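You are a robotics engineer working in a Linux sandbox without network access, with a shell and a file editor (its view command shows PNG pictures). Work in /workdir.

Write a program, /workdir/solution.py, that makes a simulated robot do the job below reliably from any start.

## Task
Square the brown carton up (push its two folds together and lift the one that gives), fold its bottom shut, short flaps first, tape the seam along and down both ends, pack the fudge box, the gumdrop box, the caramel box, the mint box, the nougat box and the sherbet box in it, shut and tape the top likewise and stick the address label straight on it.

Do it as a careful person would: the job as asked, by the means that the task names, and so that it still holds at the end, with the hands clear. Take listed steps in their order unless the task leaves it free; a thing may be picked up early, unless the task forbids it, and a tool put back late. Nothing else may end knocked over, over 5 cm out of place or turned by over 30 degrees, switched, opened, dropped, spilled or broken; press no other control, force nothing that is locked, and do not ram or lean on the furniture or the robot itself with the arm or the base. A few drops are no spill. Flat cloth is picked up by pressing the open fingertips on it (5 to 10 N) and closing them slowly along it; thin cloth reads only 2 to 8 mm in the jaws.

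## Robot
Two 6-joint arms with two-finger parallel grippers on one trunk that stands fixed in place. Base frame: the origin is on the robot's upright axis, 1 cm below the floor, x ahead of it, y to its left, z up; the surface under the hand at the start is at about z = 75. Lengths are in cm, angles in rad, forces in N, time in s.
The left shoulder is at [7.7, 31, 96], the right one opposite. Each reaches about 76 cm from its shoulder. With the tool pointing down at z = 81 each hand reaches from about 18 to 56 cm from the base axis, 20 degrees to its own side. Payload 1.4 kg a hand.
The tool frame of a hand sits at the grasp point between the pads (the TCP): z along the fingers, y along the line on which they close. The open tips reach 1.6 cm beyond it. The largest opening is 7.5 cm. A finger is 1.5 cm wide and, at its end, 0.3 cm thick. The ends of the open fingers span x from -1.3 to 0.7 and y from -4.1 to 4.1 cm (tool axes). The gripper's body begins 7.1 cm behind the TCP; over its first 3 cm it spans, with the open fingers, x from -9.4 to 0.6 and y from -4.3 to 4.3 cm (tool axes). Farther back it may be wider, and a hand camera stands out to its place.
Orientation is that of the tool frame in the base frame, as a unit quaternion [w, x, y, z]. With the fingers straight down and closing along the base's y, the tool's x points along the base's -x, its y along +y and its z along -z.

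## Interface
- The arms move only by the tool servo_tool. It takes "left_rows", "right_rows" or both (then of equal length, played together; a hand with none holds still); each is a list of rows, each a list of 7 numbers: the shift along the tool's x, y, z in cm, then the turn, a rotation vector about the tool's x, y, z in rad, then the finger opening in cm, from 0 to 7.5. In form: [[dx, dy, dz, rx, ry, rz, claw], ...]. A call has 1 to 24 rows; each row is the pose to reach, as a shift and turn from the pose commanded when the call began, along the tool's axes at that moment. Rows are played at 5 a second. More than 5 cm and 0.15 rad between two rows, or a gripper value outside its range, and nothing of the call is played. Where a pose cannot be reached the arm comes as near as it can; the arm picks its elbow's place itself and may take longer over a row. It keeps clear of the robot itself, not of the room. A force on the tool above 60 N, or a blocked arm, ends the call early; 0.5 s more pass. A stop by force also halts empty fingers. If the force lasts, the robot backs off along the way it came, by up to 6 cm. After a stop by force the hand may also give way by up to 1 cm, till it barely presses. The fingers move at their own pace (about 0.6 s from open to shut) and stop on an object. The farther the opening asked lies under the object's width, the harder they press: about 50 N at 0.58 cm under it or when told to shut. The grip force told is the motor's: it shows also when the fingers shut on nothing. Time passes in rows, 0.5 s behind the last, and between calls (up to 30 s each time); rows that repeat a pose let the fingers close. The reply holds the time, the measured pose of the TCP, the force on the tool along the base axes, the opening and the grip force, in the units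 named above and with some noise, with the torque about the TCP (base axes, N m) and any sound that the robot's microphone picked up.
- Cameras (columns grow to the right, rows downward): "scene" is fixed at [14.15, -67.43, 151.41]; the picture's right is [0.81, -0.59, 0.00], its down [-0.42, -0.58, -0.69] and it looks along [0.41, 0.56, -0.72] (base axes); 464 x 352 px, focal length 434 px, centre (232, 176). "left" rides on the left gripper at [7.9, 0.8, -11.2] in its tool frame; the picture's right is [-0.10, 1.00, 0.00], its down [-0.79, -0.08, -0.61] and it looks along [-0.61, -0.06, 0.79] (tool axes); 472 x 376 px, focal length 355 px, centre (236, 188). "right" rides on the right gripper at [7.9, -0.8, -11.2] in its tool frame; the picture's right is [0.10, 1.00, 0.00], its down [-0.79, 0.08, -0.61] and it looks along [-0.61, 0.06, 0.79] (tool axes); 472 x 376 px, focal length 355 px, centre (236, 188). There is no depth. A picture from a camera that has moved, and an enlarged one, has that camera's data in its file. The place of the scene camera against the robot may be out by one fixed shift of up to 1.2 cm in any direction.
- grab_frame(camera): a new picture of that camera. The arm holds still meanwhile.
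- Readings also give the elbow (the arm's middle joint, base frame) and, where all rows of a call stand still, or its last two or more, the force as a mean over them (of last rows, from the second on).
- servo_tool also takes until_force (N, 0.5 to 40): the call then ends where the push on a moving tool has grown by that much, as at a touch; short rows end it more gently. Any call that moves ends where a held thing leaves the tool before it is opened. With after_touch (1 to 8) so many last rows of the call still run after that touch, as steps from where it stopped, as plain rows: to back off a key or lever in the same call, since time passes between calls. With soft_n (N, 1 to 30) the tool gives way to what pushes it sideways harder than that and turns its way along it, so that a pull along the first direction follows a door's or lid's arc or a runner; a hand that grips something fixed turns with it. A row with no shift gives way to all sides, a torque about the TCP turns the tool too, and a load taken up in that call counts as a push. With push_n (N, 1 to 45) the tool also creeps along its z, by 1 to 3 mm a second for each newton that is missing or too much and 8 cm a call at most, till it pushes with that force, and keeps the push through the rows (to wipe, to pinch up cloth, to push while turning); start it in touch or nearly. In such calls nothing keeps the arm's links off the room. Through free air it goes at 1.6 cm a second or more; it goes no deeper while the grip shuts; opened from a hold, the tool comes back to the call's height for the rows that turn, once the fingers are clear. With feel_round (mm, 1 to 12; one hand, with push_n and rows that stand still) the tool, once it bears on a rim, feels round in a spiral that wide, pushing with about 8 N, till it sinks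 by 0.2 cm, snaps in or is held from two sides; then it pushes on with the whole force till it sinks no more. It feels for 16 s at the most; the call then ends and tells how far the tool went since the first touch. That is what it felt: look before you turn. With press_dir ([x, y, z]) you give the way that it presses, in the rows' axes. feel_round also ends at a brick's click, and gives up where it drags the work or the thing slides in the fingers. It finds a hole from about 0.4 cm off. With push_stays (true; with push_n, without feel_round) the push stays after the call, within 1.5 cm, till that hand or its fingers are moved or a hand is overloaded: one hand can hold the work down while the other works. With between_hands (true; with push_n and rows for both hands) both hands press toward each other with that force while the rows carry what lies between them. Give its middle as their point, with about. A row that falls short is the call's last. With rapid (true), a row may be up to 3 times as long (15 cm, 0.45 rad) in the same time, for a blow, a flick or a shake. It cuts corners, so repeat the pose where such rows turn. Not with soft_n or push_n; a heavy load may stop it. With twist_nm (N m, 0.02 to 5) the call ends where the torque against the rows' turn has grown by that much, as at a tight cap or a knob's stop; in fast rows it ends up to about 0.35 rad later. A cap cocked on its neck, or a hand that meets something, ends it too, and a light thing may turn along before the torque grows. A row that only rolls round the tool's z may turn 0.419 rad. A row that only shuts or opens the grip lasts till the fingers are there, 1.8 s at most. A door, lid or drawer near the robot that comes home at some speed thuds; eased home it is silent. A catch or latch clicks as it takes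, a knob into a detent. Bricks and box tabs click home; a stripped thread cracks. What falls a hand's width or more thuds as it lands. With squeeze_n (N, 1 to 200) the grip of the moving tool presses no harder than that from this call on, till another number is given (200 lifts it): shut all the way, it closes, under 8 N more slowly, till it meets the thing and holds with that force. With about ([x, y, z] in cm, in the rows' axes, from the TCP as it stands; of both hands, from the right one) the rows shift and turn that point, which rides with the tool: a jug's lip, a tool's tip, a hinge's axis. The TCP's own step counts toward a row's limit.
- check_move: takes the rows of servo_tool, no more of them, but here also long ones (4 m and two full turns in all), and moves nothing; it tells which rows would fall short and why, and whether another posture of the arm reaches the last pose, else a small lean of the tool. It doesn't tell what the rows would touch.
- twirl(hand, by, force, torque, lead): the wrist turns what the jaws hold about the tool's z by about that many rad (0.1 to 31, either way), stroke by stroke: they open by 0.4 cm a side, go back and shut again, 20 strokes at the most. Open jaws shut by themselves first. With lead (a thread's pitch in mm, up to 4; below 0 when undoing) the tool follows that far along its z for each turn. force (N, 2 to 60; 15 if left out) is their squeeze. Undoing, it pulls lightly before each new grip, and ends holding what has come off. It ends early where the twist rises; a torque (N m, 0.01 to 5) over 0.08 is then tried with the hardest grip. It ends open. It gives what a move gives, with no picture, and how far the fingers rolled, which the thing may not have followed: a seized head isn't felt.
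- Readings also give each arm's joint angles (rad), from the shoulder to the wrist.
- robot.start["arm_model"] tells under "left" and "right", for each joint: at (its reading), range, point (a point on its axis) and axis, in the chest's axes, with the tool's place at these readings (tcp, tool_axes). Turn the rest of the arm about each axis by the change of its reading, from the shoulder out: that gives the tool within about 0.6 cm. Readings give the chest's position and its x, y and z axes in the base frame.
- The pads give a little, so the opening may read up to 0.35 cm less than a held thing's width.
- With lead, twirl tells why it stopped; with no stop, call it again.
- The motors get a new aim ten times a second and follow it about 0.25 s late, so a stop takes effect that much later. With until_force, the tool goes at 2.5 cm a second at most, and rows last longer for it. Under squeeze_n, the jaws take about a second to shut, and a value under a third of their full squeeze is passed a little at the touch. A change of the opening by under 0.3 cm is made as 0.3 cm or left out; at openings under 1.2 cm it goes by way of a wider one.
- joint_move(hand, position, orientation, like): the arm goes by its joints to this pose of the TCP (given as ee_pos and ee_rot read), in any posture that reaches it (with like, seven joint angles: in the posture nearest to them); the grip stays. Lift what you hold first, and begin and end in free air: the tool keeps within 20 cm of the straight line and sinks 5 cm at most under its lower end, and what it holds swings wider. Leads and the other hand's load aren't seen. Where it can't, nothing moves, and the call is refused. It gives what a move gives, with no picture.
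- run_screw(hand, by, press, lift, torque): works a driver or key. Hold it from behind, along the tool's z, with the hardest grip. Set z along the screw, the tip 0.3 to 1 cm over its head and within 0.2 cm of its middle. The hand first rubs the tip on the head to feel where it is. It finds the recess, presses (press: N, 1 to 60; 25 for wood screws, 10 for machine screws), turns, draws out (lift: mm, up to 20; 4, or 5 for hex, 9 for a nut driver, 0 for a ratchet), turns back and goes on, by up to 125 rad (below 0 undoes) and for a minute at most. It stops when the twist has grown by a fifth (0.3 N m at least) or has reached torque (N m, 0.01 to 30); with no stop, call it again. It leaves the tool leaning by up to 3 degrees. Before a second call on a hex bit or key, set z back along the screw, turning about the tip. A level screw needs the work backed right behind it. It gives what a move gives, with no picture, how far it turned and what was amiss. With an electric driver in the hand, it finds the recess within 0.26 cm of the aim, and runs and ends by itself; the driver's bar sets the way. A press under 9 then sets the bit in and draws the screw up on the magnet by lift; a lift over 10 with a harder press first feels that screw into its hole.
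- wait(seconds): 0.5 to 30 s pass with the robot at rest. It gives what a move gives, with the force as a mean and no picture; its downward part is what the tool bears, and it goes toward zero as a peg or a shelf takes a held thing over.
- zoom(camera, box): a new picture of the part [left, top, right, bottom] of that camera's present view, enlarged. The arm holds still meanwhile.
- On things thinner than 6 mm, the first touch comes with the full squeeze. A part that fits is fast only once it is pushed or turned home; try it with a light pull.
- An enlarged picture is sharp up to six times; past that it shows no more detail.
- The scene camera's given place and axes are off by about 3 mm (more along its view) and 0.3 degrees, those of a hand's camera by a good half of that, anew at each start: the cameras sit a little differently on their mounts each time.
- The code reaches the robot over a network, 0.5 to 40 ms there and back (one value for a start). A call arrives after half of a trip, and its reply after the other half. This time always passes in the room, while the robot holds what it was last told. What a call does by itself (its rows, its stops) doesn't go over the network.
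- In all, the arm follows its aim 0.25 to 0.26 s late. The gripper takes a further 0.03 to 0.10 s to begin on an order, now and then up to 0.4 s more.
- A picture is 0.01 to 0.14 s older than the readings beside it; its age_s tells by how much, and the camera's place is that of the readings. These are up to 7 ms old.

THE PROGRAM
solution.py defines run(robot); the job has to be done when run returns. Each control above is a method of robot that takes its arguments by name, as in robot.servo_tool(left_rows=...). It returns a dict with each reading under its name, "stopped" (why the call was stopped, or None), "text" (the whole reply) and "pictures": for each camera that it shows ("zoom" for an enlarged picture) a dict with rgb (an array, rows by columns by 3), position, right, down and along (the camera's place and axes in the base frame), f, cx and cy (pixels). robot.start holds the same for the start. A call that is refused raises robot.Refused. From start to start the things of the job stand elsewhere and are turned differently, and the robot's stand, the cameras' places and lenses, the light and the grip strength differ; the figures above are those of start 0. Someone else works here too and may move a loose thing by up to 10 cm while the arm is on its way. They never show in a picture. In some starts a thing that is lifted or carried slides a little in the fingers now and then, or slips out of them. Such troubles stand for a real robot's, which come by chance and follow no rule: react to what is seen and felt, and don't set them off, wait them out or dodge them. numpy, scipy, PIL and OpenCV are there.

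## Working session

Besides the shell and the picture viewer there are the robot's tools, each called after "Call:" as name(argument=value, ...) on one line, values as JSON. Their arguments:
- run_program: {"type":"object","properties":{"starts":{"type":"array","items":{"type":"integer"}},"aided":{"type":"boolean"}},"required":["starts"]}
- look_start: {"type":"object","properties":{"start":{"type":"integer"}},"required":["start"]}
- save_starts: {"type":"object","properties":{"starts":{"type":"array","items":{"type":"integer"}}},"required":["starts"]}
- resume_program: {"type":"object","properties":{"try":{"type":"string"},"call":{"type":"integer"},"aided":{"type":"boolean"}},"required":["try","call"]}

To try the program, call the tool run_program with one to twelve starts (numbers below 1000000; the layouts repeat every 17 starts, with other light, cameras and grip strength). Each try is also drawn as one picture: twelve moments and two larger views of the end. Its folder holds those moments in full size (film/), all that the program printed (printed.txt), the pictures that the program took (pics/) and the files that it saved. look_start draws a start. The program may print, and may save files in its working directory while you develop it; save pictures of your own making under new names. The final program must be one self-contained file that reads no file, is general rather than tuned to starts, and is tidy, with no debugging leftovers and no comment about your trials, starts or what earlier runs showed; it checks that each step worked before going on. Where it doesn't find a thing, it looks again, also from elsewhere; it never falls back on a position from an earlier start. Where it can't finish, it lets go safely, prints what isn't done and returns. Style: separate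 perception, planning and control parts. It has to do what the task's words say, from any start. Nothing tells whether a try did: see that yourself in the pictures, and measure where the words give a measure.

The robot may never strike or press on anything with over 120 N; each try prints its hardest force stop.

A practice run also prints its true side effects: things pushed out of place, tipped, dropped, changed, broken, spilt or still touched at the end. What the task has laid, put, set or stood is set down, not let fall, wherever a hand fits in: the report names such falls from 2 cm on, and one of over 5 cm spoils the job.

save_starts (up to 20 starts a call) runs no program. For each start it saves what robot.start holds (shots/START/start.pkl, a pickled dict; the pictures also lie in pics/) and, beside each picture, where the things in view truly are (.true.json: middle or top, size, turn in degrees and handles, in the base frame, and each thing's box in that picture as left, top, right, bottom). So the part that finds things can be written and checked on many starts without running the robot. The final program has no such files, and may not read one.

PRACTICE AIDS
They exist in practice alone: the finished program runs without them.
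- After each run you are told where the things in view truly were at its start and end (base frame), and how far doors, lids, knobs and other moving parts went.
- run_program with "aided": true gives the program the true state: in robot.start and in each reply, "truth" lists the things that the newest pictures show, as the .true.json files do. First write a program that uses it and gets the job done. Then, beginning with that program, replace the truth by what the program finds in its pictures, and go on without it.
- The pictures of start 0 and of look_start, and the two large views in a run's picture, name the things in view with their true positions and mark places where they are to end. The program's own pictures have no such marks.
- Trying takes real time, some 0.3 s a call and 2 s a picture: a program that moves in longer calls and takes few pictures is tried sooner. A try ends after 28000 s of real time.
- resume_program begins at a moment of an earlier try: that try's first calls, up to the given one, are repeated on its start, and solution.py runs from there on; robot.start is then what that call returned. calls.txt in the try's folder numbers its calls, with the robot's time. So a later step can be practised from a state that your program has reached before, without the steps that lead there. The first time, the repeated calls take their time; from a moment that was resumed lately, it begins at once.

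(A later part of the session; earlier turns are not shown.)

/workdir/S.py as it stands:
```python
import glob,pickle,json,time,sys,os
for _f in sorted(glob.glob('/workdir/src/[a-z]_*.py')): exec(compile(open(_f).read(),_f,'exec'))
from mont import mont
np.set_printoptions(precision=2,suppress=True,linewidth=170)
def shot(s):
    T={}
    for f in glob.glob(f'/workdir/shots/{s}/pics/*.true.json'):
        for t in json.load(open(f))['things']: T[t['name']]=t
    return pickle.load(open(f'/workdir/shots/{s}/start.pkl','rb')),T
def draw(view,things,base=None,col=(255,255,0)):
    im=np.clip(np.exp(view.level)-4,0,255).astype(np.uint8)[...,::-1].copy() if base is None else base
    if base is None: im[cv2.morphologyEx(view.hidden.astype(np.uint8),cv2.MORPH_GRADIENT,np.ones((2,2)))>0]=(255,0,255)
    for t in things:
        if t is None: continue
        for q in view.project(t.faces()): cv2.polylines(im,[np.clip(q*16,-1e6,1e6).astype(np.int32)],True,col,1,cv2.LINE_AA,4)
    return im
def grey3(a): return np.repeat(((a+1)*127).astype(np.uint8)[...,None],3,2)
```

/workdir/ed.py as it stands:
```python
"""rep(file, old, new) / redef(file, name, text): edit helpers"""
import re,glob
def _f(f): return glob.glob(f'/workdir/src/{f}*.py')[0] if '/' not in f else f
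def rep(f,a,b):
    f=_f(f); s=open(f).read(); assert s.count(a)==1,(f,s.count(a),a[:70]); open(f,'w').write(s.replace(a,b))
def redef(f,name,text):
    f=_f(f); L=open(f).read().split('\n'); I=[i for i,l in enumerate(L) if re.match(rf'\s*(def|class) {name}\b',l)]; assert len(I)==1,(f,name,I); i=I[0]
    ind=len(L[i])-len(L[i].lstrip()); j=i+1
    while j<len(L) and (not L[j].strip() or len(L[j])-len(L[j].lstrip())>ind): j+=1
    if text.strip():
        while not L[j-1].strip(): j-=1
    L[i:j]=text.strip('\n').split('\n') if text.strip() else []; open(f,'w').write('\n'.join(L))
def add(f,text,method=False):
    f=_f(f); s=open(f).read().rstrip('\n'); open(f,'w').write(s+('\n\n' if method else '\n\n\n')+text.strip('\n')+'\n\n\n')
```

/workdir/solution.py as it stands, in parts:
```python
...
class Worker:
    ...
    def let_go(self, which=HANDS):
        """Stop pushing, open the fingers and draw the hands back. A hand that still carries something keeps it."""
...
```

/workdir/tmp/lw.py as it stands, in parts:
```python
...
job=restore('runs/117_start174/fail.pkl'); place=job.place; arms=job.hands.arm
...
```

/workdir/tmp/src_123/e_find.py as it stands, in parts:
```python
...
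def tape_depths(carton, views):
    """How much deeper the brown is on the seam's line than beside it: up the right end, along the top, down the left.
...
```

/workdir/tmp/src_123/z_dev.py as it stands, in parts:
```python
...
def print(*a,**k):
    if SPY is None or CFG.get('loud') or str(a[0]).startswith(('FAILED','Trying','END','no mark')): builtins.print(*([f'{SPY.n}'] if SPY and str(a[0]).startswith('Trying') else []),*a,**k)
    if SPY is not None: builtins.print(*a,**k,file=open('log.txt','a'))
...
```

```bash
cd /workdir && sed -n 235,282p src/i_eyes.py; sed -n 1083,1120p src/j_job.py; sed -n 1,30p src/a_geometry.py
```

```text
        return np.full(3, np.inf)

    def look_at_label(self):
        label = self.place.label
        self.place.label = self.look_for(label, lambda reach, views: find_label(label, reach, views), ('right', 'right'), 5)
        return self.place.label

    def look_at_laid_label(self, expected):
        middle, views = place_of(expected.face), []
        for _ in range(2):
            views += self.glance('left', middle, (19, 34), views, steepness=25)
            label = find_laid_label(expected, views + [self.close_up(middle, 26)])
            if label:
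                return label
        raise Trouble('the label is not on the carton')

    def look_at_rolled_carton(self, standing):
        """Its outline is much the same on its side as bottom up, so the tape has to tell which it is."""
        carton = self.look_at_carton(or_else=[standing], x=3, y=3, yaw=6)
        top = carton.point(0, 0, standing.top)
        views = [*(view for hand in HANDS for view in self.glance(hand, top, (25, 45))), self.close_up(top, 36)]
        if carton.lying == stands_bottom_up(carton, views):
            self.place.carton = carton.rolled()
            self.look_at_carton()

    def look_at_tape(self):
        """Whether tape shows wherever the seam's line can be seen. As glare can hide it, a gap is looked at from more sides."""
        carton = self.place.carton
        views = [self.close_up(carton.point(0, 0, carton.top - 3), 36)]
        for rise in (0.7, 1.2, 0.5):
            for hand in HANDS:
                end = SIDE[hand]
                views += self.glance(hand, carton.point(8 * end, 0, carton.top), (25, 42), views[1:], 15, carton.way(end, 0, rise))
            depths = tape_depths(carton, views)
            print('   tape', np.round(depths * 100))
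            if not (depths < 0.08).any():
                return True
        return False

    def still_there(self, view, thing, likeness):
        """Whether the view, as far as it can tell, shows the thing in its place. A doubt that a search did not bear out is dropped."""
        match, visible = agreement(thing, Sighting(view, likeness(view)))
        if match > 0.6 or visible < 0.2 or any(norm(thing.place - other.place) < 1 for other in self.doubted):
            return True
        self.doubted.append(thing)
        return False


            raise Trouble('the label is askew')


class Job(Folder, Packer, Taper, Labeller):

    def steps(self):
        return [('look over the table', self.survey),
                ('lay the tape gun ready', self.ready_gun),
                ('make room for the carton', self.gather_boxes),
                ('square the carton up', self.square_up),
                ('stand it bottom up', self.stand_bottom_up),
                ('fold the short bottom flaps', self.fold_short_bottom_flaps),
                ('fold the long bottom flaps', self.fold_long_bottom_flaps),
                ('tape the bottom', self.tape),
                ('lay the carton on its side', self.lay_on_side),
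                ('stand it on its bottom', self.stand_on_bottom),
                ('spread the top flaps', self.spread_flaps),
                *((f'pack the {name} box', lambda name=name: self.pack(name)) for name in BOXES),
                ('fold the short top flaps', self.fold_short_top_flaps),
                ('fold the long top flaps', self.fold_long_top_flaps),
                ('tape the top', self.tape),
                ('stick the label on', self.label),
                ('put the tape gun back', self.return_gun),
                ('take the hands clear', self.clear_hands)]


def run(robot):
    job = Job(robot)
    steps = job.steps()
    for index, (_, step) in enumerate(steps):
        try:
            step()
        except Trouble as trouble:
            job.let_go()
            print(f'Stopped, as {trouble}. Not done: ' + '; '.join(what for what, _ in steps[index:]))
            return
    print('The carton is packed, taped and labelled.')
"""Erect a carton, tape its bottom, pack six boxes, tape its top and label it.

Parts: geometry, models (arms and things), perception, planning, control, and the job's steps.
Lengths are in cm and forces in N. Joint angles are in rad, all other angles in degrees.
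"""
import collections
import contextlib
import itertools
from dataclasses import dataclass, field, replace

import cv2
import numpy as np
from scipy.spatial.distance import cdist
from scipy.spatial.transform import Rotation

# =============================================================================================
# Geometry. Poses are 4x4 matrices; most helpers also take stacks of their arguments.
# =============================================================================================

X, Y, UP = np.eye(3)


def sin(degrees):
    return np.sin(np.radians(degrees))


def cos(degrees):
    return np.cos(np.radians(degrees))
```

```bash
cd /workdir && export PYTHONPATH=$PYTHONPATH:.:tmp OMP_NUM_THREADS=1 OPENBLAS_NUM_THREADS=1 && python - <<'E'
from ed import *
rep('i_',"            print('   tape', np.round(depths * 100))\n","")
rep('i_','''            depths = tape_depths(carton, views)
            if not (depths < 0.08).any():''','''            if not (tape_depths(carton, views) < 0.08).any():''')
E
cat src/z_dev.py
```

```text
# ---- development harness (not in the final build) ----
import pickle, time, traceback
np.set_printoptions(precision=2, suppress=True, linewidth=160)
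class Spy:
    def __init__(s, robot):
        s.r=robot; s.start=robot.start; s.Refused=robot.Refused; s.n=0; s.truth={}; s.fresh={}; s.log=[]; s.take(robot.start); s.said=set(); s.pics=0
    def take(s, r):
        s.last=r
        if 'truth' in r: s.fresh.update({t['name']:t for t in r['truth']}); s.truth.update(s.fresh)
    def __getattr__(s, name):
        def f(**k):
            s.n+=1; r=getattr(s.r,name)(**k)
            if name in('servo_tool','wait') and 'travel' not in [f.name for f in traceback.extract_stack()]: s.fresh={}
            s.take(r)
            if name in('grab_frame','zoom'): s.pics+=1
            for l in r['text'].split('\n'):
                if not l.startswith(('left_','right_','clock','chest','left joints allow','right joints allow')) and 'times; it has' not in l and 'stops so far' not in l and l.strip() and l!='taken' and 'rip' not in l.split(): print(f'   [{s.n}]',l[:140])
            return r
        return f
import json, os, sys
CFG=json.load(open('/workdir/dev.json'))
WALLS={'front':(0,8.65),'back':(0,-8.65),'left':(-12.2,0),'right':(12.2,0)}
def true_carton(F):
    """middle, yaw, tilt, angles from the true state"""
    g=lambda n:F.get('brown carton '+n); A={n.split()[2][0]+n.split()[3][0]:t['now'] for n,t in F.items() if 'now' in t and n.startswith('brown')}
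    th=A.get('rw',A.get('lw',180-A.get('bw',np.nan))); A['rw']=th; th=90 if np.isnan(th) else th; P,Q=[],[]
    for w,(x,y) in WALLS.items():
        c=np.array([x-y*cos(th),y*sin(th),0]); t=F.get('brown carton') if w=='front' else g(w+' wall'); d=np.array([np.sign(y),0,0]) if y else np.sign(x)*np.array([cos(th),-sin(th),0])
        if t: P.append(c); Q.append(t['centre'])
        for e,s in (('bottom',-1),('top',1)):
            t=g(f'{w} {e} flap')
            if t: p=c+[0,0,s*(4.7 if x else 5.07)]; P+=[p,p+8*s*d]; Q+=[t['pivot'],np.array(t['pivot'])+8*np.array(t['axis'])]
    if len(P)<3: return None
    P,Q=np.array(P,float),np.array(Q,float); R=Rotation.align_vectors(Q-Q.mean(0),P-P.mean(0))[0].as_matrix()
    true_carton.R=R
    return Q.mean(0)-R@P.mean(0),wrap(bearing(R[:,0])+90,180)-90,np.degrees(np.arccos(min(1,abs(R[2,2])))),A
def tc(tag=''):
    t=true_carton(SPY.fresh)
    if t is None: return tag+' (no truth)'
    m,yaw,tilt,A=t; m=apply(JOB.dev['G'],m); end='t' if JOB.place.carton.other_end_shut else 'b'
    return f"{tag} T({m[0]:.1f},{m[1]:.1f},{yaw+bearing(JOB.dev['G'][:3,0]):.0f}) t{tilt:.0f} c{A.get('rw',A.get('lw',0)):.0f} "+' '.join(f'{k}{v:.0f}' for k,v in sorted(A.items()) if k[1]!='w' and abs(v)>1.5 and (k[1]==end or abs(v-90)>4))
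def dbg(tag='',size=50,at=None):
    v=JOB.eyes.close_up(JOB.place.carton.point(0,0,12) if at is None else at,size); cv2.imwrite(f'dbg{SPY.n:04d}.png',np.clip(np.exp(v.level)-4,0,255).astype(np.uint8)[...,::-1] if 'zoom' not in SPY.last['pictures'] else SPY.last['pictures']['zoom']['rgb'][...,::-1])
    if tag!='': print('  ',SPY.n,tc(str(tag)))
def lag(tag='',hs=HANDS):
    h=JOB.hands; R=JOB.place.carton.frame[:3,:3]; F=lambda v,n=1:' '.join(f'{x:.{n}f}' for x in v)
    print('  ',SPY.n,tag,*[f"| {k[0]} tip {F(apply(inverse(JOB.place.carton.frame),h.fingertip(k)))} lag {F((apply(h.order[k],FINGERTIP)-apply(h.read_pose(k),FINGERTIP))@R)} F {F(np.array(h.reading[k+'_contact_force'])@R,0)} g{h.opening(k):.1f}/{h.reading[k+'_finger_force']:.0f}" for k in hs])
def _wrap(cls,name,after):
    f=getattr(cls,name)
    def g(s,*a,**k):
        r=f(s,*a,**k); after(s,r,*a); return r
    setattr(cls,name,g)
def _seen(s,c,*a):
    if CFG.get('v',1) and 'G' in JOB.dev: print(f"  {SPY.n} see({c.x:.1f},{c.y:.1f},{c.yaw:.0f}) c{c.corner:.0f} "+' '.join(f'{n}{getattr(c,n):.0f}' for n in FLAPS if abs(getattr(c,n))>1.5),tc('|'))
_wrap(Eyes,'look_at_carton',_seen)
SHOTS=[]
_wrap(Eyes,'shoot',lambda s,r,*a:SHOTS.append(r))
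def _logged(name):
    f=getattr(Eyes,name)
    def g(s,*a,**k):
        import copy
        del SHOTS[:]; before=copy.deepcopy(s.place); r=None
        try: r=f(s,*a,**k); return r
        finally:
            if SPY: save(f'look{SPY.n:04d}.pkl',dict(name=name,before=before,a=a,k=k,shots=SHOTS,r=r,truth=SPY.fresh,cal=s.calibration,G=JOB.dev.get('G')))
    setattr(Eyes,name,g)
for _n in ('look_at_carton','look_at_box','look_at_gun','look_at_label','look_at_laid_label','look_at_tape','look_at_roller'): _logged(_n)
def _surveyed(s,r):
    t=SPY.truth.get('brown carton'); c=s.place.carton; JOB.dev['gun0']=SPY.truth.get('red tape gun')
    if t: m=apply(pose(t['centre'])@rot_z(t['yaw']),[8.5,0,0]); m[2]=t['foot_top_z'][0]; JOB.dev['G']=c.frame@inverse(pose(m)@rot_z(t['yaw']))
_wrap(Eyes,'survey',_surveyed)
class _P(pickle.Pickler):
    def persistent_id(s,o):
        if isinstance(o,Spy): return 'SPY'
        if isinstance(o,type) and globals().get(o.__name__) is o: return o.__name__
class _U(pickle.Unpickler):
    def persistent_load(s,p): return globals()[p]
def save(name,o): _P(open(name,'wb')).dump(o)
def restore(name): return _U(open(name,'rb')).load()
SPY=None
import builtins
def print(*a,**k):
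    if SPY is None or CFG.get('loud') or str(a[0]).startswith(('FAILED','Trying','END','no mark')): builtins.print(*([f'{SPY.n}'] if SPY and str(a[0]).startswith('Trying') else []),*a,**k)
    if SPY is not None: builtins.print(*a,**k,file=open('log.txt','a'))
def summary():
    T=SPY.truth; J=JOB; dbg('',40); t=true_carton(SPY.fresh) or true_carton(T); l=T['address label']; g=T.get('red tape gun'); g0=J.dev.get('gun0')
    print('END',tc(),'label',np.round(apply(inverse(pose(t[0])@rot_z(t[1])),l['centre']),1),'%.1f'%wrap(l['yaw']+90-t[1],180),l['foot_top_z'],'gun',g0 and (np.subtract(g['centre'],g0['centre']).round(1),g['yaw']-g0['yaw']))
def gun_in_hand(tag):
    J=JOB; h=J.hands; dbg('',50,h.tool('right')[:3,3]-8*UP); t=SPY.fresh.get('red tape gun')
    if t and 'handles' in t:
        F=inverse(h.tool('right')@inverse(J.grasp))@J.dev['G']; print('  ',SPY.n,tag,'gun centre',(apply(F,t['centre'])-[15.35,1.69,0]).round(1),'handle',apply(F,t['handles'][0]).round(1),'roller',J.roller().round(1),tc())
def _around(cls,name,before=None,after=None):
    f=getattr(cls,name)
    def g(s,*a,**k):
        on=SPY is not None and 'G' in JOB.dev
        if on and before: before(s,*a)
        r=f(s,*a,**k)
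        if on and after: after(s,r,*a)
        return r
    setattr(cls,name,g)
_around(Taper,'tape_first_half',lambda s:gun_in_hand('start'),lambda s,r:gun_in_hand('half'))
_around(Taper,'tape_second_half',None,lambda s,r:gun_in_hand('end'))
_around(Taper,'roll',None,lambda s,r,*st:print('     ',SPY.n,np.round(st[-1],1),s.roller().round(1)))
_around(Eyes,'look_at_roller',None,lambda s,r,*a:gun_in_hand('seen %s'%r.round(1)))
_mv=Hands.move
def _move(s,*a,**k):
    who=sys._getframe(1); tag=f'{who.f_code.co_name}:{who.f_lineno-who.f_code.co_firstlineno}'
    if SPY is not None and who.f_code.co_name in CFG.get('split',[]):
        hs=[h for h in HANDS if h in k]
        for i in range(len(np.reshape(k[hs[0]],(-1,4,4)))):
            _mv(s,*a,**{**k,**{h:np.reshape(k[h],(-1,4,4))[i] for h in hs}}); lag(f'. {tag}/{i}',hs); dbg('   =')
            with contextlib.suppress(Exception): print('        ',tips())
        return
    try: return _mv(s,*a,**k)
    finally:
        if SPY is not None and 'G' in JOB.dev and who.f_code.co_name!='roll':
            lag('. '+tag,[h for h in HANDS if h in k or s.busy(h)])
            if {f.name for f in traceback.extract_stack()}&set(CFG.get('trace',[])): dbg('   =')
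Hands.move=_move
PLAYS=[]
def _travelled(s,r,h,*a):
    if s.load[h] is None: PLAYS.append((h,s.ordered_joints(h),s.ideal[h].solve(s.sent[h])[0],s.joints(h))); save('plays.pkl',PLAYS)
_around(Hands,'travel',None,_travelled)
_around(Hands,'grip',None,lambda s,r,*a:a and print('  ',SPY.n,'gripped',[(s.opening(h),s.reading[h+'_finger_force']) for h in HANDS]))
_around(Hands,'aim_anew',lambda s,h,o:print('  ',SPY.n,'sync',h,place_of(s.order[h]-s.read_pose(h)).round(1)))
def _lab(s,l,*a):
    t=SPY.fresh.get('address label'); print('  ',SPY.n,'label (%.1f,%.1f,%.1f) b%.0f'%(l.x,l.y,l.yaw,l.bent),t and (apply(JOB.dev['G'],t['centre']).round(1),t['yaw']+90,t['foot_top_z']))
_around(Eyes,'look_at_laid_label',None,_lab); _around(Eyes,'look_at_label',None,_lab)
def _box(s,b,n):
    t=SPY.fresh.get(n+' box'); print('  ',SPY.n,n,'(%.1f,%.1f,%.0f)'%(b.x,b.y,b.yaw),b.size.round(1),t and ((place_of(b.middle)-apply(JOB.dev['G'],t['centre'])).round(1),round(wrap(b.yaw-t['yaw']-90,180)),t['size']))
_around(Eyes,'look_at_box',None,_box)
def _packed(s,r,n):
    c=true_carton(SPY.fresh)
    if c: print('  ',SPY.n,'in:',*[f"{k[0]}{np.round(apply(inverse(pose(c[0])@rot_z(c[1])),t['centre']),1)}{wrap(t['yaw']+90-c[1],180):.0f}/{t['tilt']}" for k in BOXES for t in [SPY.fresh.get(k+' box')] if t and k not in s.place.boxes])
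_around(Packer,'pack',None,_packed)
def run(robot):
    global SPY,JOB
    SPY=Spy(robot); first=0; key=lambda r:[r['clock'],r['left_ee_pos'],r['right_ee_pos']]
    if robot.start['clock']>0:
        import glob
        for f in sorted(glob.glob('/workdir/runs/*/mark*.json'))[::-1]:
            k=json.load(open(f))
            if abs(k[0]-robot.start['clock'])<4 and np.allclose(k[1:],key(robot.start)[1:],atol=.5): break
        else: print('no mark',key(robot.start)); return
        JOB,first,SPY.n,T=restore(f[:-4]+'pkl'); SPY.truth={**T,**SPY.truth}; N=Job(SPY)
        JOB.hands.__dict__.setdefault('sent',dict(JOB.hands.order))
        for a,b in ((JOB,N),(JOB.hands,N.hands),(JOB.eyes,N.eyes),(JOB.place,N.place)): a.__dict__.update({**b.__dict__,**a.__dict__})
    else: JOB=Job(SPY); JOB.dev={}
    for i,(what,step) in enumerate(JOB.steps()):
        if i<first: continue
        t0=time.process_time()
        try: step()
        except Exception as e:
            print('FAILED',what,SPY.n,repr(e),' < '.join(f'{f.name}:{f.lineno}' for f in traceback.extract_tb(e.__traceback__)[::-1][:5])); save('fail.pkl',JOB)
            if 'G' in JOB.dev: dbg('end')
            return
        print(f'#{i} {what[:14]} @{SPY.n} {time.process_time()-t0:.0f}s'); save(f'mark{i}.pkl',(JOB,i+1,SPY.n,SPY.truth)); json.dump(key(JOB.hands.reading),open(f'mark{i}.json','w'))
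        if i>=CFG.get('until',99): return
    if 'G' in JOB.dev: summary()


def tips():
    t=true_carton(SPY.fresh); h=JOB.hands
    return ' '.join(str(np.round(h.fingertip(k)[2]-JOB.place.table,1)) for k in HANDS)+' z%.1f'%(apply(JOB.dev['G'],t[0])[2]-JOB.place.table)+' inK '+' '.join(str(np.round(true_carton.R.T@(apply(inverse(JOB.dev['G']),h.fingertip(k))-t[0]),1)) for k in HANDS)
```

```bash
cd /workdir && export PYTHONPATH=$PYTHONPATH:.:tmp OMP_NUM_THREADS=1 OPENBLAS_NUM_THREADS=1 && python - <<'E'
from ed import *
rep('z_',"def run(robot):","""_td=tape_depths
def tape_depths(*a):
    d=_td(*a); print('   tape',np.round(d*100)); return d
def run(robot):""")
rep('j_',"""        except Trouble as trouble:
            job.let_go()""","""        except Exception as trouble:
            job.let_go()""")
E
./build; timeout 500 python dry.py 2 9 13 2>&1 | cut -c1-600; ./build final; wc solution.py; grep -n "open(\|pickle\|json" solution.py
```

```text
2 (40,-5,-41) 18s real
9 (45,-11,-41) 18s real
13 (42,-6,-41) 18s real
  3552  21432 187669 solution.py
```

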